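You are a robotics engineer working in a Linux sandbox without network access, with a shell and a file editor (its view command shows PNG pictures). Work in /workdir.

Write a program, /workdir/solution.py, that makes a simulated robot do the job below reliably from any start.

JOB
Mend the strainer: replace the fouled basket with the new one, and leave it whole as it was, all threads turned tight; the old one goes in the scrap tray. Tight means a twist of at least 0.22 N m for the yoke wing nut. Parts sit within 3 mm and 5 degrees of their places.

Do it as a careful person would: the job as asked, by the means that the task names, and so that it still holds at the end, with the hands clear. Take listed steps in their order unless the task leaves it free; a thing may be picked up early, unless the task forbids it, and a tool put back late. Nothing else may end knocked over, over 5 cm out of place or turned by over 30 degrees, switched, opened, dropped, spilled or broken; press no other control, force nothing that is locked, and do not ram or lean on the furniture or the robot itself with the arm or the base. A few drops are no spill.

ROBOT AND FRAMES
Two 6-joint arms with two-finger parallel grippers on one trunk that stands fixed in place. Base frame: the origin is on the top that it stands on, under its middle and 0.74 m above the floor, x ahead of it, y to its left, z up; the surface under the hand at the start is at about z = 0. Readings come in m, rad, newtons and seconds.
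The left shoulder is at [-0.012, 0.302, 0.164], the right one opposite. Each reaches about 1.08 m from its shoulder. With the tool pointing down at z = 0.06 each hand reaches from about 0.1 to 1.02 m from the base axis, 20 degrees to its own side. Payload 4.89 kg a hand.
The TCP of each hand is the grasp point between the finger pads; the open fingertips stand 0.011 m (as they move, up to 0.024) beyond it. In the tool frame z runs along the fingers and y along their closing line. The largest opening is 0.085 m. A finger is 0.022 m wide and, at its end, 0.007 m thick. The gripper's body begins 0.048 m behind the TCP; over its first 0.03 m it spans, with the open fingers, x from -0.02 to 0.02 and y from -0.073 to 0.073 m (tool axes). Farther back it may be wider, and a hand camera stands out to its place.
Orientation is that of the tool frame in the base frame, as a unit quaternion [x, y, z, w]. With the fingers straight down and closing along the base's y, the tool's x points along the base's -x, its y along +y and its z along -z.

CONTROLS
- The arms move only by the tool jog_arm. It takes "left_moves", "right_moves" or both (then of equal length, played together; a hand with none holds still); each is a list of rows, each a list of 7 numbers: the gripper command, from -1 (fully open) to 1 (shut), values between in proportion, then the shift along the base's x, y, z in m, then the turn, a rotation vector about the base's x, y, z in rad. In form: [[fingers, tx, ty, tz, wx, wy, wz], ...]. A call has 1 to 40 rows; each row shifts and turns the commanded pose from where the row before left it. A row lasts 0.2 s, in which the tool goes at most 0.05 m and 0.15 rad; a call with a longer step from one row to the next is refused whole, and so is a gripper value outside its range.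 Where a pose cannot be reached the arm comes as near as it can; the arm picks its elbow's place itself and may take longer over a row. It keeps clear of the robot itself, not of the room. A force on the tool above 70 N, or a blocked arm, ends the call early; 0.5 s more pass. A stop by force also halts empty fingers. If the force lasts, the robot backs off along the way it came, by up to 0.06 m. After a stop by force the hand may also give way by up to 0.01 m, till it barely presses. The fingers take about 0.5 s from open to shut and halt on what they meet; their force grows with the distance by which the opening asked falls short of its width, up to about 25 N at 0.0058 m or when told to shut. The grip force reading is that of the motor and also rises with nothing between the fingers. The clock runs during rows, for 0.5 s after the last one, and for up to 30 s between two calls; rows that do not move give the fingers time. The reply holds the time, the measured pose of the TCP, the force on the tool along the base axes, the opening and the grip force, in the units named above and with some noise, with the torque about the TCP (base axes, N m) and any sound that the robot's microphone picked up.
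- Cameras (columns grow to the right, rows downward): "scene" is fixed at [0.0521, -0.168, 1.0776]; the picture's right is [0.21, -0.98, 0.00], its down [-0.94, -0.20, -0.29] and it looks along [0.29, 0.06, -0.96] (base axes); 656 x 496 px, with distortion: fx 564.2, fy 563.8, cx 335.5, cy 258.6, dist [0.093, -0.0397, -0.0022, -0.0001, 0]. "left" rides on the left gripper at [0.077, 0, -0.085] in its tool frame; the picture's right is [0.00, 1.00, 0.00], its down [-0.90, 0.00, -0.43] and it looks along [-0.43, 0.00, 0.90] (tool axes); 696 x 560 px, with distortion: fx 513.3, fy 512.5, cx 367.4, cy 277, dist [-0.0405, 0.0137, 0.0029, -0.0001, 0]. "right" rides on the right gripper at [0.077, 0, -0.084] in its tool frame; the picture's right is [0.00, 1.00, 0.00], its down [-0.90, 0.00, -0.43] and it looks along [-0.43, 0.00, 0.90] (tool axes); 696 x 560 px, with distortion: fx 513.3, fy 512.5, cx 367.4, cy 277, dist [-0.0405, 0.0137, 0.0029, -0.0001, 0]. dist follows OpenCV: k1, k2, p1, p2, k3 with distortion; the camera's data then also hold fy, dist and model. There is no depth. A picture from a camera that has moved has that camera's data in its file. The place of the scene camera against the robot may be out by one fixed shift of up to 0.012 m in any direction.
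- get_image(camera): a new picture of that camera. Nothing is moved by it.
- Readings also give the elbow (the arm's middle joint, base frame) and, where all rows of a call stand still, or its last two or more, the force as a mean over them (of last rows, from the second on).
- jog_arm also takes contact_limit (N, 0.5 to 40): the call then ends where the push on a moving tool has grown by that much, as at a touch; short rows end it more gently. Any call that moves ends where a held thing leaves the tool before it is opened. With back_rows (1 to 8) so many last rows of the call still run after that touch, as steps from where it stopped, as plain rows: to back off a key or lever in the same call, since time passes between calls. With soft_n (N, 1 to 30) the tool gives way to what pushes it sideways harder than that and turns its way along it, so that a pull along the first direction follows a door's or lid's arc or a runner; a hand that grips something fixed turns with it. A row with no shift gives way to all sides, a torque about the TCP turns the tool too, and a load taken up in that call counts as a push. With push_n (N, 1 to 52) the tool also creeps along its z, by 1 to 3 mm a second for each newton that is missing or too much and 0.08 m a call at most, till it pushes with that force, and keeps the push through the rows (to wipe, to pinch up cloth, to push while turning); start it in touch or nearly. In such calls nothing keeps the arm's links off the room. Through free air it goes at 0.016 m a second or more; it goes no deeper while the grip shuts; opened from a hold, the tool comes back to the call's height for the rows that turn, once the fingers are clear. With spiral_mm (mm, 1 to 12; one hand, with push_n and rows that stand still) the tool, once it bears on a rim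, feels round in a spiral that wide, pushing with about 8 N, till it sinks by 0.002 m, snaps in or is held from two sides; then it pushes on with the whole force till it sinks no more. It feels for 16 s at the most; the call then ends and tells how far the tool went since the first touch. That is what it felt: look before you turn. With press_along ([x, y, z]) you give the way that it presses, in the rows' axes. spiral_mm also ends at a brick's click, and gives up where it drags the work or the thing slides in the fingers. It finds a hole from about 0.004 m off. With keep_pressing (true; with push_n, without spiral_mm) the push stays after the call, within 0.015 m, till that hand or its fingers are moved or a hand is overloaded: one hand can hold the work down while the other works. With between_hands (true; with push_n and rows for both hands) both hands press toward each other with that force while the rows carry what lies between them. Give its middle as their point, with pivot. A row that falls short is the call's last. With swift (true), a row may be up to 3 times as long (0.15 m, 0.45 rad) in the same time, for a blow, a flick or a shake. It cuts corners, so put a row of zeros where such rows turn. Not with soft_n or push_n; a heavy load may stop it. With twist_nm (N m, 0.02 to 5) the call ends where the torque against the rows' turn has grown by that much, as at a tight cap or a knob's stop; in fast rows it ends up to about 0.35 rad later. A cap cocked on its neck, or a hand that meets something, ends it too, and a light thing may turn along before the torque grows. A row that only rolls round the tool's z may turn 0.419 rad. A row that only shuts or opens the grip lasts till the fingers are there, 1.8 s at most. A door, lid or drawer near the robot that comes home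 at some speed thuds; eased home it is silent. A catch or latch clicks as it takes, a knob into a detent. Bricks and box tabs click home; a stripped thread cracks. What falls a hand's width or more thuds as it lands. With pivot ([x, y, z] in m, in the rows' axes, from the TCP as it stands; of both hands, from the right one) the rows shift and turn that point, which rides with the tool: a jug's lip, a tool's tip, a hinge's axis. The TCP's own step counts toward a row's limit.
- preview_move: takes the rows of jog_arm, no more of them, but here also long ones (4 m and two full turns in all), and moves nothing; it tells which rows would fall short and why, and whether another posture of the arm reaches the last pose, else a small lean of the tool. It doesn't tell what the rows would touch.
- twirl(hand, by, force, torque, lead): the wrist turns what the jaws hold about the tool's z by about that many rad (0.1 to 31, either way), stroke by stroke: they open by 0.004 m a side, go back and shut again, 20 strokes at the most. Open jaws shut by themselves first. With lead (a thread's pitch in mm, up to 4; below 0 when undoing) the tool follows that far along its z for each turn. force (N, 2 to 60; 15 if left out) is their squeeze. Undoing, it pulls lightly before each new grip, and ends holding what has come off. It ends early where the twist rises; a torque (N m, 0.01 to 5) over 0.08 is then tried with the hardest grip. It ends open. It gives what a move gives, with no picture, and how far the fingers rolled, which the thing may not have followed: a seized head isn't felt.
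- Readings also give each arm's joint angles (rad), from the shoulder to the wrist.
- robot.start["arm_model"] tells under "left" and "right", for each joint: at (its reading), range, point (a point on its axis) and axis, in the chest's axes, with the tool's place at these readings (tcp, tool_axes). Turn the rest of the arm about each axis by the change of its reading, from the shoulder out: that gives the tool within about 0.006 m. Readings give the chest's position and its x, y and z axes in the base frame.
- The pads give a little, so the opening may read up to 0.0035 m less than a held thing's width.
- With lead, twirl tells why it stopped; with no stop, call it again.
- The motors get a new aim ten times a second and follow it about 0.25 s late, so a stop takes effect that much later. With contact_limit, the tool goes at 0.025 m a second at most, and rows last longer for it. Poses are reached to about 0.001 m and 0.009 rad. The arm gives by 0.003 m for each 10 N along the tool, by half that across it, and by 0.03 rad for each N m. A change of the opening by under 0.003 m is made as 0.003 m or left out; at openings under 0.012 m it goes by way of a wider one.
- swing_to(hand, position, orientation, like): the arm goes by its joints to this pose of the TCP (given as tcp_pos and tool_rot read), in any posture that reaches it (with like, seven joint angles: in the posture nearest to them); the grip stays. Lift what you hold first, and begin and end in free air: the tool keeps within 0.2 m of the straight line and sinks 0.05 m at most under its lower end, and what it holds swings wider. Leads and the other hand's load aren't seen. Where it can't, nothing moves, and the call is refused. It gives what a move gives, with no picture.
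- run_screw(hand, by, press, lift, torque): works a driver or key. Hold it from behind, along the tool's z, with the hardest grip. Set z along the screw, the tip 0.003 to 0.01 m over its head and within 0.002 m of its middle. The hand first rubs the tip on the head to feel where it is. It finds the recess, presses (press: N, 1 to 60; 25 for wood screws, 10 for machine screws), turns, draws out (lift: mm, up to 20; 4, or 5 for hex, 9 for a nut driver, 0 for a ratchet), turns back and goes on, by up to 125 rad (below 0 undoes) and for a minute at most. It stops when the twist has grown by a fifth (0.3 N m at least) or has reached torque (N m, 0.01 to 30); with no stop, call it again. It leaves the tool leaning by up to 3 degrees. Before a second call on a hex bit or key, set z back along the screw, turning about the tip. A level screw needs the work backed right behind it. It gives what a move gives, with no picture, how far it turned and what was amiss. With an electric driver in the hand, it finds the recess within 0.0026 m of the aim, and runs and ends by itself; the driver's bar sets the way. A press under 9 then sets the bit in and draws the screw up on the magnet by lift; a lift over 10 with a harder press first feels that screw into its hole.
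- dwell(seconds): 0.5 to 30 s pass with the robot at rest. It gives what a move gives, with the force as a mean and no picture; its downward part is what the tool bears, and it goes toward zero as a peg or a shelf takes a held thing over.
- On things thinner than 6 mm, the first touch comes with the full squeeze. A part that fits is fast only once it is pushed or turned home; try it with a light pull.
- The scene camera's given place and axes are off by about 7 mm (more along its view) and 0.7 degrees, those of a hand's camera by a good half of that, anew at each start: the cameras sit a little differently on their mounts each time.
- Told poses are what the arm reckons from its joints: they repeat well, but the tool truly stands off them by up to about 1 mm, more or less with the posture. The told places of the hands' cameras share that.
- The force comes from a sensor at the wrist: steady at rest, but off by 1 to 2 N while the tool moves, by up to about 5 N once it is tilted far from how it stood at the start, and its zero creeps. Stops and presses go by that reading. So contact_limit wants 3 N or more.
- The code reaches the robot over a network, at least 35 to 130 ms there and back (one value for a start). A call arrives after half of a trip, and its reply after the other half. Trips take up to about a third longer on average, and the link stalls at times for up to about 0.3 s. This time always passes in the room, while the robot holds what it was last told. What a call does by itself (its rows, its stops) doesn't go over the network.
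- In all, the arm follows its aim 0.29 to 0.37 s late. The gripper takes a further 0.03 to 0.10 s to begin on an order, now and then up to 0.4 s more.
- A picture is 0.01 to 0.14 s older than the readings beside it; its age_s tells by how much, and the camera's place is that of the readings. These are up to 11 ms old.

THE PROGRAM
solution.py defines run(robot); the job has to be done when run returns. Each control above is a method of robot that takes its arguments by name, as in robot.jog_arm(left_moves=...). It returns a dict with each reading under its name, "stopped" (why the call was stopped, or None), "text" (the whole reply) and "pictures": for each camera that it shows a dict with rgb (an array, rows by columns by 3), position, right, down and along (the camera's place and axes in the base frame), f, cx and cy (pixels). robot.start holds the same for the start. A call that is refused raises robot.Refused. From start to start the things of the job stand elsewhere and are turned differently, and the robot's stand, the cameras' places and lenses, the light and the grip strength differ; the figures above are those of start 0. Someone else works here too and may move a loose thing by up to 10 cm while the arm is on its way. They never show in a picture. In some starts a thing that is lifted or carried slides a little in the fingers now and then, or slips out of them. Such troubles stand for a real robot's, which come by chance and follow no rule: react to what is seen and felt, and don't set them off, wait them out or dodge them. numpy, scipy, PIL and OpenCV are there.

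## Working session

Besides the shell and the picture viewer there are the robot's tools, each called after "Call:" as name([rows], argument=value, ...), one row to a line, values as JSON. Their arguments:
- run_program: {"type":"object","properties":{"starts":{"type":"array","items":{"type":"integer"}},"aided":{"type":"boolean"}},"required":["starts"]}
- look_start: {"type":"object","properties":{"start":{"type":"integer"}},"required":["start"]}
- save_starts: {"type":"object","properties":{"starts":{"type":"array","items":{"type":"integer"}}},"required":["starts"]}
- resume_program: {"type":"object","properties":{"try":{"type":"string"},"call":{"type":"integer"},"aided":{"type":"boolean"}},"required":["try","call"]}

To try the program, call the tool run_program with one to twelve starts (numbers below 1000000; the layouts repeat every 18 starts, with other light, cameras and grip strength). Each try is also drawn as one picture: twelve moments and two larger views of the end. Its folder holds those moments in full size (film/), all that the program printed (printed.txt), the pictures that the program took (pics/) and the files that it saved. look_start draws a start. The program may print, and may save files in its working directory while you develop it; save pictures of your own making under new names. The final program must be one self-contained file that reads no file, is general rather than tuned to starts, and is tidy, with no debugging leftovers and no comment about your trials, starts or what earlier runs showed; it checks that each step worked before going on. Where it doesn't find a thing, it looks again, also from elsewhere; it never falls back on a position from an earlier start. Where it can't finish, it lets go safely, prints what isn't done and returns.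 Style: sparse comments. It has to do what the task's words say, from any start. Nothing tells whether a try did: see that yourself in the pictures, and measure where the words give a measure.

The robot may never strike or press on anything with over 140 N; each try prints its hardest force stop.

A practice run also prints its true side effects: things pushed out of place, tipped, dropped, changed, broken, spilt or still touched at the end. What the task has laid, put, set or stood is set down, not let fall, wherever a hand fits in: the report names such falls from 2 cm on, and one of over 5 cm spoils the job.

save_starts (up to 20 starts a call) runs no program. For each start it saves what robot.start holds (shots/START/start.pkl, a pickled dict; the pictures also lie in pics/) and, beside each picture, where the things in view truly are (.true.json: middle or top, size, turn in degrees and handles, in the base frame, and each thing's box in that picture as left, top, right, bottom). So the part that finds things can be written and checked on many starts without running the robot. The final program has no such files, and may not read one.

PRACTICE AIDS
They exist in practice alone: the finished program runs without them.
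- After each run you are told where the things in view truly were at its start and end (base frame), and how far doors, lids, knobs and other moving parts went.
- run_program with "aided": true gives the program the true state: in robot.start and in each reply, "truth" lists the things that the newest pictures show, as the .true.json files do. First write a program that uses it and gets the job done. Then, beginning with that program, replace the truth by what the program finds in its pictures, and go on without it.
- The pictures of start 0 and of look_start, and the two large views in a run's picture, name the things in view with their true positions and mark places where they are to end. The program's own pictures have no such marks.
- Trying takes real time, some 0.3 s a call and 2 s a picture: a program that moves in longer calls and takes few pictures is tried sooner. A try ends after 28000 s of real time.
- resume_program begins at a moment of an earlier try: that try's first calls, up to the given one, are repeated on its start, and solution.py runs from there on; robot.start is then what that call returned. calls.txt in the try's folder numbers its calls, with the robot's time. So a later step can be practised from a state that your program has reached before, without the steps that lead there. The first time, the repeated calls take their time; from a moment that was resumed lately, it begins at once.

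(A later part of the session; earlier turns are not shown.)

```bash
cd /workdir; ls; ls src dev; wc -l src/*.py; ls runs | tail -20
```

```text
build.py
dev
pics
runs
shots
solution.py
src
start0
dev:
D.pkl
base.py
c_job_old1.py
cal.pkl
core.py
crop.py
dims.py
drop_harness.py
fd.py
lay.py
layouts.pkl
mont.py
o0
o1
pk.py
sub.py
t1.py
t10.py
t11.py
t12.py
t13.py
t14.py
t15.py
t16.py
t17.py
t18.py
t19.py
t2.py
t20.py
t21.py
t22.py
t23.py
t24.py
t3.py
t4.py
t5.py
t7.py
t8.py
t9.py
v2
vd.py
vv.py

src:
a_vision.py
b_arm.py
c_job.py
z_dev.py
zz_extra.py
  443 src/a_vision.py
  172 src/b_arm.py
  771 src/c_job.py
   91 src/z_dev.py
   22 src/zz_extra.py
 1499 total
022_start78
022_start79
022_start80
022_start82
022_start84
022_start89
023_start74
024_start74
025_start101
025_start105
025_start90
025_start91
025_start92
025_start93
025_start94
025_start95
025_start96
025_start97
025_start98
025_start99
```

```bash
cd /workdir; cat src/c_job.py
```

```text
# ---------------------------------------------------------------- the job

CARRY = 0.208
PITCH = 1.25 * MM
THREAD = 8 * MM
TIGHT = 0.42
FOUND, CERTAIN = 0.3, 0.42
FLAT = (0.004, 0.004, 0, 0, 0, 0.1)
CELL = 0.005
GRID = np.stack(np.meshgrid(np.arange(0.0, 0.6, CELL), np.arange(-0.74, 0.48, CELL), [0]), -1)[:, :, 0]
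SURVEY = [(0.28, -0.12), (0.28, 0.16), (0.29, -0.34), (0.30, -0.56), (0.20, -0.12), (0.22, 0.1)]

# The fingers close along this axis of the part (None: any way across it) at this height on it,
# and their tips go so deep past that.
Grip = namedtuple('Grip', 'axis height depth width opening')
NUT_GRIPS = Grip(1, 0.006, 0.004, 0.018, 0.056), Grip(0, 0.017, 0.008, 0.042, 0.06)
YOKE_GRIPS = Grip(1, 0.006, 0.004, 0.022, 0.045), Grip(2, 0.006, -0.002, 0.012, 0.024)
LID_GRIPS = Grip(1, 0.03, 0.01, 0.048, 0.07), Grip(None, 0.03, 0.01, 0.048, 0.07)
BASKET_GRIPS = Grip(1, 0.109, 0.01, 0.008, 0.03), Grip(None, 0.07, 0.008, 0.057, 0.08)

# How a part may lie: its tilt and its roll about its own axis, in degrees.
NUT_POSES = (0, 0), (90, 0), (122, 0), (150, 0), (180, 0), (45, 90)
YOKE_POSES = (0, 0), (90, 0), (25, 90), (60, 90)
LID_POSES = (0, 0), (20, 0), (40, 0), (125, 0), (180, 0)
BASKET_POSES = (0, 0), (90, 0), (90, 45), (90, 90), (90, 135), (30, 0), (30, 90), (125, 45)
PITCHES = 0, 0.25, -0.25, 0.5, -0.5, 0.8, 1.05


class Part:
    """A loose part, fitted by the first of its grips.

    seat: its place on the pot; entry: the height at which it meets the pot on the way there."""

    def __init__(self, name, shape, seat, entry, grips, poses):
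        self.name, self.shape, self.grips, self.grip = name, shape, grips, grips[0]
        self.seat, self.entry = np.array(seat) * MM, entry * MM
        self.poses = [Rot.from_euler('XZ', pose, degrees=True).as_matrix() for pose in poses]
        self.body = None
        self.seated, self.lost = True, False

    def grasps(self, grip, pitches):
        """The tool poses for a grip; a pitch above zero leans the hand with its camera upward."""
        body = self.body
        if grip.axis is None:
            level = unit(np.cross(body.R[:, 2], UP)) if body.tilt > 0.1 else body.R[:, 0]
            lines = [turn(body.R[:, 2] * a) @ level for a in np.arange(16) * PI / 8]
        else:
            lines = np.outer([1, -1], body.R[:, grip.axis])
        for y in (unit(line * [1, 1, grip.axis != 0]) for line in lines if abs(line[2]) < 0.6):
            z = unit(y * y[2] - UP)
            for pitch in pitches:
                R = np.column_stack([np.cross(y, z), y, z]) @ turn(0, pitch, 0)
                tip = body.world(UP * grip.height) + grip.depth * R[:, 2]
                tip[2] = max(tip[2], body.bottom + 0.0015 + abs(R[2, :2]) @ [0.011, grip.width / 2 + 0.007])
                yield tip - fingertip(grip.width) * R[:, 2], R

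    def grasp_like(self, R):
        """The tool pose for its present grip that is nearest to this orientation."""
        return max(self.grasps(self.grip, PITCHES), key=lambda pose: (pose[1] * R).sum())

    def run_up(self, p, R):
        """From how far back along its axis the tool comes to a grasp, so as to start above the part."""
        top = 0.175 if self.seated else 0.0
        return max(0.035, (max(top, self.body.corners[:, 2].max()) + 0.035 - p[2]) / -R[2, 2])

    def free_body(self, play, axes=np.eye(3)):
        """A copy of its body for a fit; the turn of the level lid cannot be seen."""
        blind = self.shape is LID and self.body.tilt < 0.2
        return Body(self.shape, self.body.p, self.body.R, np.multiply(play, [1, 1, 1, 1, 1, not blind]), axes)


def squeeze(gaps, wanted):
    """A cost for the least of the gaps falling short of what is wanted."""
    return 3 * max(0.0, 1 - gaps.min() / wanted) if gaps.min() > 0 else np.inf


def best(*bodies):
    return max(bodies, key=lambda body: body.score)


class Job:
    def __init__(self, robot):
        self.robot, self.arm, self.camera = robot, Arm(robot, 'right'), Camera()
        self.nuts = [Part('wing nut', NUT, (x, 0, 171), STUD_TOP, NUT_GRIPS, NUT_POSES) for x in (STUD_X, -STUD_X)]
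        self.yoke = Part('yoke', YOKE, (0, 0, 159), STUD_TOP, YOKE_GRIPS, YOKE_POSES)
        self.lid = Part('lid', LID, (0, 0, 119), 125, LID_GRIPS, LID_POSES)
        self.old = Part('fouled basket', FOULED, (0, 0, 24), 125, BASKET_GRIPS, BASKET_POSES)
        self.new = Part('new basket', BASKET, (0, 0, 24), 125, BASKET_GRIPS, BASKET_POSES)
        self.new.seated = False
        self.parts = [*self.nuts, self.yoke, self.lid, self.old, self.new]
        self.pot = self.tray = self.held = self.in_hand = None
        self.studs, self.clutter, self.wall = [], [], 0.55
        self.bare = np.zeros(GRID.shape[:2], bool)

    # ---- looking

    def look(self):
        arm = self.arm
        picture = self.robot.get_image(camera=arm.side)['pictures'][arm.side]
        if self.held:
            p, R = self.in_hand
            self.held.body = Body(self.held.shape, arm.p + arm.R @ p, arm.R @ R)
        return View(picture, self.camera, Body(fingers(round(arm.width, 3)), arm.p, arm.R))

    def vantage(self, spot, height):
        """A point above a spot, or as near to that as the robot's body and the wall allow."""
        nearest, farthest = 0.28 if spot[1] < -0.25 else 0.19, np.clip(self.wall - 0.245, 0.28, 0.42)
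        return np.clip([*spot[:2], height], (nearest, -0.6, 0), (farthest, 0.2, 1))

    def overlook(self, spot, height=0.45):
        """A view straight down on a spot of the table, or from as near to that as the arm allows."""
        R = pointing(0, np.arctan2(0.43, 0.9))
        centre = self.arm.swung(wrist(self.vantage(spot, height) - R @ [0.077, 0, -0.084], R))
        self.go(centre + WRIST * R[:, 2], R, None if self.held else 0.085)
        return self.look()

    def look_round(self, spot):
        """Views of a spot from three sides."""
        p, views = self.arm.swung(self.vantage(spot, 0.25 + 0.06 * (spot[2] > 0.1))), []
        for roll in (-2.1, 0, 2.1):
            self.go(p, pointing(self.arm.swing(p) - roll), 0.085)
            views.append(self.look())
        return views

    def scan(self, view, bodies):
        """Which cells of the table the view shows past these bodies, and which of those look bare."""
        shown = np.zeros(self.bare.size, np.uint8)
        shown[view.visible(GRID.reshape(-1, 3), [view.hand, *bodies])] = 1
        pixels = view.project(GRID)
        shown = view.inside(pixels) & (cv2.erode(shown.reshape(self.bare.shape), np.ones((5, 5))) > 0)
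        return shown, shown & (view.sample(view.clutter[None], 0, pixels) == 0)

    def map_table(self, views, bodies):
        """Notes the bare table. What stands at its back is taken to rise steeply, with a wall close behind it."""
        shown, self.bare = np.any([self.scan(view, bodies) for view in views], axis=0)
        unknown = (shown & ~self.bare & (GRID[..., 0] > 0.27)).astype(np.uint8)
        unknown = cv2.morphologyEx(cv2.morphologyEx(unknown, cv2.MORPH_CLOSE, np.ones((3, 3))),
                                   cv2.MORPH_OPEN, np.ones((3, 3)))
        count, labels = cv2.connectedComponents(unknown)
        for foot in (GRID[labels == i] / MM for i in range(1, count)):
            if len(foot) > 200:
                wedge = np.vstack([foot, foot + [170, 0, 0], foot + [170, 0, 280]])
                self.clutter.append(Body(Shape(hidden=[wedge]), np.zeros(3)))
                self.bare &= self.clutter[-1].gaps(GRID) > MM
        if self.clutter:
            self.wall = min(body.corners[:, 0].min() for body in self.clutter) + 0.26

    def room(self, points):
        """How far the bare table reaches round each point."""
        bare = cv2.medianBlur(self.bare.astype(np.uint8), 3)
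        x, y = np.moveaxis(np.round((points - GRID[0, 0])[..., :2] / CELL).astype(int), -1, 0)
        return cv2.distanceTransform(bare, cv2.DIST_L2, 5)[y, x] * CELL

    def bodies(self, *left_out):
        return [part.body for part in self.parts if part.body and not part.lost and part not in left_out]

    def around(self, part):
        """The bodies that may hide a part."""
        hollow = (part.seated or part.lost) and part.seat[2] < 0.1
        return self.bodies(part) + ([Body(BORE, self.pot.p), *self.studs] if hollow else [self.pot])

    def seat(self, part):
        """Where the part belongs on the pot."""
        a, b = (stud.p for stud in self.studs)
        if part.entry < 0.15:
            a, b = self.pot.world([(STUD_X * MM, 0, 0), (-STUD_X * MM, 0, 0)])
        p = (a + b) / 2 + (a - b) * part.seat[0] / (2 * STUD_X * MM) + UP * part.seat[2]
        return Body(part.shape, p, turn(0, 0, heading(a - b)), FLAT)

    def place_pot(self, pot):
        for part in self.parts:
            if part.seated and part.body:
                part.body.p, part.body.R = pot.world(self.pot.local(part.body.p)), pot.R @ self.pot.R.T @ part.body.R
        self.pot = pot
        self.studs = [Body(STUD, pot.world([x * MM, 0, 0]), pot.R, (0.5 * MM, 0.5 * MM, 0, 0, 0, 0))
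                      for x in (STUD_X, -STUD_X)]

    def see_pot(self, view):
        pot = self.pot.moved()
        refine([view], [pot], self.bodies(), reach=3)
        if pot.score < 0.25:
            pot = search(view, self.pot, 0.12, 0.7, others=[self.held.body] if self.held else [])
            if pot.score < 0.25:
                raise Trouble('the pot is not in sight')
        self.place_pot(pot)
        refine([view], self.studs, self.bodies(), reach=1.5)

    def see_tray(self, view):
        tray = search(view, self.tray, 0.15, PI / 2, others=[self.pot, *self.bodies()])
        if tray.score > FOUND:
            self.tray = tray
        return tray.score > FOUND

    def see(self, view, part, radius):
        """Updates a part's pose from a view, looking within a radius if it is not where it was."""
        others, guess = self.around(part), part.free_body(FLAT)
        body = fitted([view], guess, others)
        stayed = body.score > 0.2 and norm(body.p - guess.p) < 0.003
        if body.score < CERTAIN:
            other = search(view, guess, radius, PI / 2 * bool(guess.play[5]), others=others)
            if other.score > max(FOUND, body.score + 0.05 * stayed):
                body = other
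        if stayed or body.score > FOUND:
            part.body = body
        return part.body is body

    def see_held(self, view):
        """Measures how the held part sits in the fingers."""
        part, arm = self.held, self.arm
        guess = part.free_body((0.003, 0.001, 0.003, 0.005, 0.05, 0.1), arm.R)
        body = guess.moved()
        refine([view], [body], reach=5)
        for axis in arm.R.T[1:2 + (part.shape is NUT)]:
            if body.score < CERTAIN:
                body = best(body, search(view, guess, 0.02, 0.6, axis))
        if body.score < 0.25:
            raise Trouble(f'the {part.name} is not seen in the fingers')
        # One picture tells the distance poorly, so a small change of height is not believed.
        rise = guess.middle[2] - body.middle[2]
        if abs(rise) < 0.002:
            ray = body.middle - view.p
            body = body.moved(ray * rise / ray[2])
        part.body = body
        self.in_hand = (body.p - arm.p) @ arm.R, arm.R.T @ body.R

    def survey(self):
        """Finds the strainer, the new basket and the tray, and calibrates the camera on the strainer."""
        found, views = {shape: Body(shape, np.zeros(3)) for shape in (STRAINER, BASKET, TRAY)}, []
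        for spot in SURVEY:
            views.append(view := self.overlook(spot))
            if self.camera.table is None:
                self.camera.table = np.median(view.chroma[:view.size[1] * 2 // 3].reshape(-1, 2), axis=0)
            for shape, known in found.items():
                if known.score < CERTAIN:
                    guess = Body(shape, [*view.p[:2], 0], play=(0.01, 0.01, 0.003, 0, 0, 0.2))
                    found[shape] = best(known, search(view, guess, 0.38, PI / 2))
            known = [body for body in found.values() if body.score > FOUND]
            if len(views) > 3 and len(known) == 3:
                break
            self.arm.mind(np.vstack([np.zeros(3), *(body.corners for body in known)]))
            self.arm.least_swing += 0.1
        else:
            raise Trouble('the strainer, the new basket and the tray were not all found')
        for body in known:
            body.p[2] = 0
        self.new.body, self.tray = found[BASKET], found[TRAY]
        self.calibrate(found[STRAINER])
        self.map_table(views, [self.pot, self.tray, *self.bodies()])

    def calibrate(self, strainer):
        views = []
        for quarter, side, z in ((1.5, 0.02, 0.31), (0.5, -0.02, 0.25), (-0.5, -0.03, 0.28), (-1.5, 0.02, 0.24)):
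            R = pointing(self.arm.swing(strainer.p) - quarter * PI / 2)
            self.go(strainer.p + UP * z + R[:, 1] * side, R)
            views.append(self.look())
        self.camera.bias = np.mean([view.told_p - view.hand.p for view in views], axis=0) * [1, 1, 0]
        camera_play = np.array([0.003, 0.003, 0.006, 0.006, 0.006, 0.006])
        strainer.play = np.array([0.01, 0.01, 0.01, 0, 0, 0.02])
        seen = np.array([search(view, strainer, 0.025, 0).p for view in views])
        strainer = Body(STRAINER, seen.mean(0) * [1, 1, 0], strainer.R, (0.004, 0.004, 0, 0, 0, 0.01))
        self.camera.error[:3] += np.mean([(strainer.p - p) @ view.told_R for p, view in zip(seen, views)], axis=0)
        refine(views, [strainer], reach=6, camera_play=camera_play * [1, 1, 1, 0, 0, 0])
        self.place_pot(Body(POT, strainer.p, strainer.R, FLAT))
        shown = [*self.nuts, self.yoke, self.lid]
        for part in shown:
            part.body = self.seat(part)
            part.body = part.free_body(FLAT)
        refine(views, [self.pot, *(part.body for part in shown)], reach=4, camera_play=camera_play)
        if min(self.yoke.body.score, self.lid.body.score) < CERTAIN:
            self.camera.error = np.zeros(6)
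            raise Trouble('the strainer is not where it was seen')
        self.place_pot(self.pot)
        self.lid.body.R = self.pot.R

    def hunt(self, view, part, areas):
        """The part's best fit in each area (spot, radius) for each way that it may lie; the best first."""
        guesses = [Body(part.shape, np.zeros(3), R, (0.006, 0.006, 0.005, 0, 0, 0.15)) for R in part.poses]
        fits = [search(view, guess.resting(spot), radius, PI, others=self.around(part) + self.clutter)
                for guess in guesses for spot, radius in areas]
        return sorted((body for body in fits if body.score > 0.15), key=merit, reverse=True)

    def inspect(self, part, views, spot):
        """The pose on a spot that best explains the views, of those in which the part runs through nothing else."""
        views = sorted(views, key=lambda view: norm(view.project(spot) - view.size * [0.5, 0.35]))
        solids, fits = [Body(BORE, self.pot.p), *self.bodies(part)], []
        for _ in range(2):
< truncated lines 289-428 >
...clip(pitch, -0.5, 1.05)) * (part is not self.old)
                opening = None if part.seated else grip.opening
                options.append((cost(p, R) + awkward, p, R, opening, part.run_up(p, R), grip))
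        if option := self.pick(options):
            part.grip = option[-1]
            return option[1:3]
        raise Trouble(f'the {part.name} is out of reach')

    # ---- gripping and letting go

    def seize(self, part, cost=lambda p, R: 0.0, skew=lambda p, R: 0.0):
        """Closes the fingers on the part, looking at it anew before and after the last of the way."""
        arm = self.arm
        part.body = part.body or self.seat(part)
        p, R = self.choose_grasp(part, cost)
        skew = turn(0, 0, skew(p, R))
        back = part.run_up(p, R)
        self.go(p - back * R[:, 2], skew @ R, part.grip.opening)
        for way, leeway in ((back, 0.02), (0, 0.004)):
            view = self.look()
            if part.seated:
                self.see_pot(view)
            if not self.see(view, part, 0.012 if part.seated else 0.12) and (part.shape is NUT or not part.seated):
                raise Trouble(f'the {part.name} is not where it was')
            p, R = part.grasp_like(R)
            if norm((p - way * R[:, 2] - arm.p)[:2]) > leeway or norm(rotvec(skew @ R @ arm.R.T)) > 0.35:
                raise Trouble(f'the {part.name} has moved')
            arm.move((p - way * R[:, 2], skew @ R))
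            if way and arm.feel(p, skew @ R, 5):
                if norm(arm.p - p) > 0.005:
                    raise Trouble(f'the fingers met something beside the {part.name}')
                part.body.p[2] += max(arm.p[2] - p[2], 0) + MM
        self.in_hand = (part.body.p - arm.p) @ skew @ R, (skew @ R).T @ part.body.R
        self.in_hand[0][1] -= ((part.body.world(UP * part.grip.height) - arm.p) @ skew @ R)[1]
        arm.send([arm.open_to(0)])
        if not self.grips(part):
            raise Trouble(f'the fingers missed the {part.name}')

    def grips(self, part):
        return abs(self.arm.width - part.grip.width) < 0.004

    def check_grip(self):
        if not self.grips(self.held):
            raise Trouble(f'the {self.held.name} has left the fingers')

    def held_squarely(self):
        return self.held.grip is self.held.grips[0] and self.in_hand[1][2, 2] < -0.95

    def lift(self, part):
        """Draws the gripped part off the pot or the table."""
        arm = self.arm
        way = max(part.entry - part.body.bottom, 0) * (part.body.bottom > 0.02) + 0.008
        back = part.run_up(arm.p, arm.R)
        self.held = part
        if arm.feel_to(arm.p[2] + way, 9):
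            self.held = None
            raise Trouble(f'the {part.name} ' + ('does not come free' if self.grips(part) else 'has left the fingers'))
        part.seated = False
        if arm.R[2, 2] > -0.99:
            arm.move((arm.aim_p - back * arm.aim_R[:, 2], arm.aim_R))

    def pick_up(self, part):
        if self.held is not part:
            if not part.seated:
                self.locate(part)
            self.seize(part)
            self.lift(part)

    def let_go(self, body):
        """Opens, backs off and checks that the part stays where that body is, unless it is meant to tip over."""
        arm, part = self.arm, self.held
        arm.send([arm.open_to(part.grip.opening)])
        self.held, part.body = None, body
        arm.move((arm.aim_p - part.run_up(arm.p, arm.R) * arm.aim_R[:, 2], arm.aim_R))
        if body.tilt > 0.05:
            part.lost = True
            return
        view = self.look()
        if part.seated:
            self.see_pot(view)
        if not self.see(view, part, 0.02):
            raise Trouble(f'the {part.name} did not stay where it was put')

    def hover(self, place, height):
        """Carries the held part to above a place, and looks."""
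        self.go(*self.holding_at(place.moved(UP * height)))
        self.check_grip()
        view = self.look()
        if self.held_squarely():
            self.see_held(view)
        return view

    def set_down(self, place):
        arm, part = self.arm, self.held
        self.hover(place, 0.05)
        p, R = self.holding_at(place)
        arm.move((p + UP * 0.03, R), (p + UP * 0.012, R), step=0.015)
        square = self.held_squarely()
        touched = arm.feel_to(p[2] - 0.005 * square, 3.5)
        self.check_grip()
        if square and (not touched or arm.p[2] > p[2] + 0.005):
            self.bare &= norm(GRID - place.p) > 0.02
            raise Trouble(f'the {part.name} does not come to rest where it should')
        self.let_go(place)

    def park(self, part):
        """Sets the held part on a free spot, as upright as the hand can manage."""
        place = self.choose_place(self.free_spots(), [0] if self.held_squarely() else [0, 0.35, 0.75, 1.57, 2])
        room = self.room(place.middle)
        shown, bare = self.scan(self.hover(place, CARRY), [part.body])
        self.bare &= bare | ~shown | (norm((GRID - place.middle)[..., :2]) > 0.045)
        if self.room(place.middle) < min(room, 0.04):
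            raise Trouble(f'the place for the {part.name} is no longer free')
        self.set_down(place)

    def fit(self, part):
        """Puts the held part in its place on the pot; where it stops short of that, it feels round for the way in."""
        arm, nut = self.arm, part.shape is NUT
        options = []
        for spin in (turn(0, 0, a) for a in np.arange(0, 2 * PI, PI / 8 if nut else PI)):
            p, R = self.holding_at(self.seat(part).moved(spin=spin))
            options.append((abs(arm.roll(p, R) + 2) if nut else norm(rotvec(spin)), p, R, None, 0.08, spin))
        if not (option := self.pick(options)):
            raise Trouble(f'the place of the {part.name} is out of reach')
        rest = part.seat[2] + THREAD * nut
        for _ in range(3):
            p, R = self.holding_at(self.seat(part).moved(UP * (CARRY - part.seat[2]), option[-1]))
            self.go(p + R @ [-0.012, 0.02, 0], R)
            self.check_grip()
            view = self.look()
            self.see_held(view)
            self.see_pot(view)
            place = self.seat(part).moved(UP * (rest - part.seat[2]), option[-1])
            p, R = self.holding_at(place)
            if norm((p - arm.p)[:2]) > 0.035:
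                continue
            over = p[2] + part.entry + 0.004 - rest
            arm.move(*[(np.r_[p[:2], arm.p[2]], R)] * 2, (np.r_[p[:2], over], R), step=0.02)
            arm.feel_to(p[2] - 0.003)
            if arm.p[2] > p[2] + 0.0025 and part is not self.new and self.grips(part):
                arm.feel_round()
            self.check_grip()
            if arm.p[2] < p[2] + 0.0025 or arm.feel_to(over, 9):
                self.check_grip()
                part.seated = True
                return self.let_go(place)
        raise Trouble(f'the {part.name} does not go into its place')

    # ---- threads

    def regrip(self, nut, angle):
        """Opens, turns the wrist back by an angle and grips the nut again, giving way to any sideways push."""
        arm = self.arm
        shift = np.clip(arm.read('contact_force') * 0.1 * MM, -MM, MM)
        shift[2] = nut.grasp_like(arm.R)[0][2] - arm.aim_p[2]
        rows = [arm.open_to(nut.grip.opening), *arm.spin(angle), arm.row(shift), arm.open_to(0)]
        if arm.send(rows) or not self.grips(nut):
            raise Trouble('the fingers missed the wing nut')

    def threaded(self):
        """Whether the gripped nut resists a light pull; if it does not, it is left lifted a little."""
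        arm = self.arm
        start = arm.aim_p[2]
        held = arm.feel_to(start + 0.005, 5) and arm.p[2] < start + 0.004
        if held:
            arm.send(arm.rows([arm.above(start)]))
        return held

    def seize_nut(self, nut, low, high):
        """Grips a nut on its stud with the wrist's roll between low and high; the hub allows a little skew."""
        def excess(p, R):
            roll = self.arm.roll(p, R)
            return roll - np.clip(roll, low, high)

        self.seize(nut, lambda p, R: 10 * abs(excess(p, R)), excess)

    def unscrew(self, nut):
        arm = self.arm
        self.seize_nut(nut, 0.3, 2.85)
        for _ in range(24):
            if arm.send(arm.spin(PI, PITCH / 2), twist_nm=1.2):
                raise Trouble('the wing nut does not turn')
            nut.body.p[2] = min(nut.body.p[2] + PITCH / 2, nut.seat[2] + THREAD)
            if nut.body.p[2] > nut.seat[2] + THREAD - 0.2 * MM and not self.threaded():
                return self.lift(nut)
            self.regrip(nut, -PI)
        raise Trouble('the wing nut does not come off')

    def screw_down(self, nut):
        arm = self.arm
        self.seize_nut(nut, -2.85, -0.3)
        caught = False
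        for _ in range(24):
            left = nut.body.p[2] - nut.seat[2]
            push = [arm.row((0, 0, -MM))] * (not caught)
            if arm.send(push + arm.spin(-PI, -PITCH / 2, 0.4 if left > 1.5 * MM else 0.25), twist_nm=0.15):
                if left > 2.5 * MM:
                    raise Trouble('the wing nut binds on its thread')
                nut.body.p[2] = nut.seat[2]
                return
            if not caught:
                start = arm.aim_p[2]
                caught = self.threaded()
                if not caught:
                    arm.feel_to(start)
            nut.body.p[2] = max(nut.body.p[2] - caught * PITCH / 2, nut.seat[2])
            self.regrip(nut, PI)
        raise Trouble('the wing nut does not run down')

    def tighten(self, nut):
        arm = self.arm
        self.seize_nut(nut, -2.85, 0.3)
        while arm.read('joint angles')[6] < 2.9:
            twist = arm.read('moment')[2]
            if twist > TIGHT:
                return
            if arm.send(arm.spin(-np.clip((TIGHT + 0.04 - twist) / 1.6, 0.04, 0.25), step=0.1)):
                break
        raise Trouble('the wing nut does not get tight')

    def leave(self, nut):
        arm = self.arm
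        arm.send([arm.open_to(nut.grip.opening)])
        arm.move(arm.above(arm.p[2] + 0.035))
        view = self.look()
        self.see_pot(view)
        if not self.see(view, nut, 0.004) or norm(nut.body.p - self.seat(nut).p) > 0.002:
            raise Trouble('the wing nut is not down on the yoke')

    # ---- steps

    def in_tray(self, part):
        return not part.lost and (abs(self.tray.local(part.body.corners)) < [0.085, 0.075, 0.14]).all()

    def parked(self, part):
        return not (part.lost or self.held or part.body.tilt > 0.05 or part.body.bottom > 0.002)

    def in_place(self, part):
        seat, body = self.seat(part), part.body
        aligned = part.shape is LID or abs(wrap(body.yaw - seat.yaw, PI)) < 0.08
        return part.seated and (part.shape is NUT or aligned and norm(body.p - seat.p) < 0.0035)

    def remove(self, part):
        if part.seated and part.shape is NUT:
            self.unscrew(part)
        if not self.parked(part):
            self.pick_up(part)
            self.park(part)
        if not self.parked(part):
            raise Trouble(f'the {part.name} does not stand upright yet')

    def scrap(self, part):
        if not (part.seated or self.held):
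            self.see_tray(self.overlook(self.tray.p))
            self.locate(part)
            if self.in_tray(part):
                return
        self.pick_up(part)
        spots = self.tray.world([(x, 0, 0.004) for x in (0, 0.025, -0.025)])
        place, aimed_at = self.choose_place(spots, [0, 1.6] if self.held_squarely() else [1.6, 0.35]), self.tray.p
        if not self.see_tray(self.hover(place, CARRY)) and not self.see_tray(self.overlook(self.tray.p)):
            raise Trouble('the tray is not in sight')
        if norm(self.tray.p - aimed_at) > 0.01:
            raise Trouble('the tray has moved')
        self.set_down(place)
        if not self.in_tray(part):
            raise Trouble(f'the {part.name} is not seen in the tray yet')

    def install(self, part):
        if not self.in_place(part):
            self.pick_up(part)
            if self.held_squarely():
                self.fit(part)
            else:
                self.park(part)
        if not self.in_place(part):
            raise Trouble(f'the {part.name} is not in its place yet')
        if part.shape is NUT:
            self.screw_down(part)
            self.leave(part)

    def fasten(self, nut):
        if not nut.seated:
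            self.install(nut)
        self.tighten(nut)
        self.leave(nut)

    def recover(self, parts):
        """Gets the hand clear after a trouble. Of these parts, only one that is still held is trusted."""
        arm = self.arm
        if self.held and not self.grips(self.held):
            self.held = None
        for part in parts:
            part.lost = part is not self.held
        if not self.held:
            arm.send([arm.open_to(min(arm.width + 0.015, 0.085))])
        if arm.p[2] < 0.25:
            arm.feel(arm.p - 0.04 * arm.R[:, 2], arm.R, 12)

    def attempt(self, action, *parts):
        for _ in range(10):
            try:
                for part in parts:
                    if part.lost:
                        self.find(part)
                action(*parts)
                return True
            except (Trouble, self.robot.Refused) as trouble:
                print(f'{action.__name__}: {trouble}')
                self.recover(parts)
        return False

    def steps(self):
        outer = [*self.nuts, self.yoke, self.lid]
        return [('find the parts', self.survey),
                *((f'take off the {part.name}', self.remove, part) for part in outer),
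                ('put the fouled basket in the tray', self.scrap, self.old),
                *((f'put on the {part.name}', self.install, part) for part in [self.new, *outer[::-1]]),
                *(('tighten the wing nut', self.fasten, nut) for nut in self.nuts[::-1]),
                ('check that the fouled basket is in the tray', self.scrap, self.old)]

    def clear_start(self):
        """Swings the left arm out of the way and draws the right hand in."""
        left, arm = Arm(self.robot, 'left'), self.arm
        left.send(left.rows([(np.array(p), DOWN) for p in ((0.34, 0.42, 0.34), (0.28, 0.7, 0.34), (0.05, 0.84, 0.45))]))
        arm.now = left.now
        reach = turn(0, 0, arm.swing(arm.p))[:, 0]
        arm.move((arm.p - reach * max(0.0, arm.p[0] - 0.4) / reach[0] + UP * (0.34 - arm.p[2]), DOWN))

    def run(self):
        arm, steps = self.arm, self.steps()
        self.clear_start()
        while steps and self.attempt(*steps[0][1:]):
            steps.pop(0)
        if steps:
            print('Not done:', '; '.join(step[0] for step in steps))
        if self.held and not self.attempt(self.remove, self.held) and self.held:
            arm.feel_to(0)
            arm.send([arm.open_to(self.held.grip.opening)])
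        arm.send(arm.rows([arm.above(0.33)]))


def run(robot):
    Job(robot).run()
```

```bash
cd /workdir; sed -n 284,432p src/c_job.py
```

```text
    def inspect(self, part, views, spot):
        """The pose on a spot that best explains the views, of those in which the part runs through nothing else."""
        views = sorted(views, key=lambda view: norm(view.project(spot) - view.size * [0.5, 0.35]))
        solids, fits = [Body(BORE, self.pot.p), *self.bodies(part)], []
        for _ in range(2):
            for guess in self.hunt(views[0], part, [(spot, 0.03)])[:4]:
                body = pinpoint(views, guess, self.around(part))
                skin = body.world(part.shape.skin)
                if body.bottom > -0.008 and max(np.mean(solid.gaps(skin) < -MM) for solid in solids) < 0.1:
                    fits.append(body)
            views.append(views.pop(0))
        return max(fits, key=merit, default=Body(part.shape, spot))

    def find(self, part):
        """Looks for a part that may lie anywhere, in any pose."""
        part.lost, tried = True, [-UP]
        self.see_pot(self.overlook(self.pot.p))
        areas = [(self.seat(part).p, 0.005), *((self.pot.p + UP * z, 0.11) for z in (0.012, 0.125, 0.17))]
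        for place in [self.pot.p, part.body.middle, *SURVEY]:
            view = self.overlook(place)
            for hit in self.hunt(view, part, [(view.p * [1, 1, 0], 0.3), *areas])[:6]:
                spot = np.r_[hit.middle[:2], max(hit.bottom, 0)]
                if hit.score > 0.22 and norm(tried - spot).min() > 0.025:
                    tried.append(spot)
                    body = self.inspect(part, [view, *self.look_round(spot)], spot)
                    if body.score > (FOUND if part in (self.old, self.new) else 0.38):
                        return self.settle(part, body)
        raise Trouble(f'the {part.name} is not to be found')

    def settle(self, part, body):
        """Takes a found pose over, with what the part rests on."""
        if part.shape is YOKE and body.tilt > PI / 2:
            body = body.moved(spin=turn(body.R[:, 0] * PI))
        seat = self.seat(part).p
        part.seated = body.tilt < 0.05 and norm((body.p - seat)[:2]) < 0.004 and body.p[2] < part.entry - 0.002
        foot = np.r_[body.corners[body.corners[:, 2].argmin(), :2], MM]
        level = max(seat[2] * part.seated, 0.012 * (self.pot.gaps(foot) < 0), 0.004 * (self.tray.gaps(foot) < 0))
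        if body.bottom < level + 0.002:
            body = body.moved(UP * (level - body.bottom))
        part.body, part.lost = body, False

    def locate(self, part):
        if part.lost or not self.see(self.overlook(part.body.middle, 0.36 + part.body.bottom / 2), part, 0.15):
            self.find(part)

    # ---- planning

    def mind(self):
        self.arm.mind(np.vstack([body.corners for body in (self.pot, *self.bodies(self.held))]))

    def go(self, p, R, opening=None):
        """Travels to a pose above everything, or directly if it is close by."""
        arm = self.arm
        if opening:
            arm.open_to(opening)
        if self.pot:
            self.mind()
        height = max([CARRY, *(body.corners[:, 2].max() + 0.012 for body in self.bodies(self.held))])
        points = [UP * 0.025]
        if self.held:
            points += [*(self.held.shape.corners @ self.in_hand[1].T + self.in_hand[0])]
        near = norm((p - arm.p)[:2]) < 0.03 and norm(rotvec(R @ arm.R.T)) < 0.3
        arm.move(*([(p, R)] if near else arm.route(p, R, height + norm(np.array(points) + WRIST * UP).max())))

    def gaps(self, points):
        """How far each point is from the things on the table, save the one in the hand."""
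        bodies = self.pot, Body(TRAY_WALLS, self.tray.p, self.tray.R), *self.bodies(self.held), *self.clutter
        return np.min([body.gaps(points) for body in bodies], axis=0)

    def crowding(self, p, R, opening):
        """A cost for how near the arm comes to things at this pose; infinite if it would touch."""
        tips = fingers(opening).points @ R.T + p
        centres, radii = self.arm.balls(p, R)
        if min(tips[:, 2].min(), (centres[:, 2] - radii).min(), self.wall - (centres[:, 0] + radii).max()) < 0:
            return np.inf
        return squeeze(self.gaps(tips), 0.012) + squeeze(self.gaps(centres) - radii, 0.025)

    def pick(self, options):
        """Of options (cost, p, R, opening, run-up, ...), the cheapest that is in reach and clear of things, or None.

        With no opening, the pose is known to be clear."""
        arm, ranked = self.arm, []
        self.mind()
        for option in options:
            cost, p, R, opening, back = option[:5]
            if abs(arm.roll(p, R)) < 2.95 and arm.swing(wrist(p, R)) > arm.least_swing:
                for s in (0, back):
                    cost += self.crowding(p - s * R[:, 2], R, opening) if opening and cost < np.inf else 0
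                ranked.append((cost + 0.1 * abs(arm.roll(p, R)) + 2 * R[:2, 2] @ R[:2, 2], option))
        for cost, option in sorted(ranked, key=lambda pair: pair[0])[:40]:
            if cost < np.inf and arm.reaches(option[1], option[2], option[4]):
                return option
        return None

    def free_spots(self):
        """Bare places on the table in easy reach, the best first."""
        arm, spots = self.arm, []
        self.mind()

        def distance(point):
            return norm(GRID[..., :2] - point[:2])

        margins = [self.room(GRID) - 0.055, self.gaps(GRID + UP * 0.01) - 0.075, distance(self.pot.p) - 0.15,
                   distance(arm.base) - 0.25, 0.75 - distance(arm.base), distance(arm.base * [1, -1]) - 0.25,
                   distance(np.zeros(2)) - 0.17, 0.43 - GRID[..., 0], GRID[..., 0] - 0.14, GRID[..., 1] + 0.62,
                   0.3 * (arm.swing(GRID) - arm.least_swing - 0.03)]
        worth = np.minimum(np.min(margins, axis=0), 0.01) - 0.05 * distance(self.pot.p)
        for _ in range(30):
            spot = GRID.reshape(-1, 3)[worth.argmax()]
            worth[distance(spot) < 0.04] = -np.inf
            centres, radii = arm.balls(spot + UP * 0.025, DOWN)
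            if (self.gaps(centres) - radii)[-4:].min() > 0.005:
                spots.append(spot)
        return spots[:20]

    def holding_at(self, body):
        """The tool pose that puts the held part where that body is."""
        p, R = self.in_hand
        return body.p - body.R @ R.T @ p, body.R @ R.T

    def choose_place(self, spots, tilts):
        """How the held part is to rest: on one of the spots, at the first of the tilts that the hand can manage."""
        arm, part = self.arm, self.held
        body = Body(part.shape, np.zeros(3), arm.R @ self.in_hand[1])
        axis = unit(np.cross(body.R[:, 2], UP) + 1e-9 * arm.R[:, 1]) if body.tilt < 2.9 else arm.R[:, 1]
        for tilt in tilts:
            righted, options = turn(axis * max(0.0, body.tilt - tilt)), []
            for (rank, spot), yaw in product(enumerate(spots), np.arange(-6, 6) * PI / 6):
                place = body.moved(spin=turn(0, 0, yaw) @ righted).resting(spot + UP * 0.003 * (tilt > 0))
                cost = 0.1 * rank + 0.05 * abs(yaw) + 2 * squeeze(self.gaps(place.world(part.shape.skin)) - 0.005, 0.04)
                options.append((cost, *self.holding_at(place), part.grip.opening, 0.06, place))
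            if option := self.pick(options):
                return option[-1]
        raise Trouble(f'no place for the {part.name} is in reach')

    def choose_grasp(self, part, cost):
        """The best grasp: a square one if it can be, else one from which the part can be stood upright."""
        options = []
        toppled = part.grips is BASKET_GRIPS and part.body.tilt > 0.7
        for grip in part.grips[int(toppled):2 - part.seated]:
            for p, R in part.grasps(grip, PITCHES[:1 if part.seated else None]):
                x, y, z = part.body.R[:, 2] @ R
                pitch = np.arctan2(x, -z) * (abs(y) < 0.7)
                awkward = 3 * (grip is not part.grips[0] or z > -0.95)
                awkward += 5 * abs(pitch - np.clip(pitch, -0.5, 1.05)) * (part is not self.old)
                opening = None if part.seated else grip.opening
                options.append((cost(p, R) + awkward, p, R, opening, part.run_up(p, R), grip))
        if option := self.pick(options):
            part.grip = option[-1]
```

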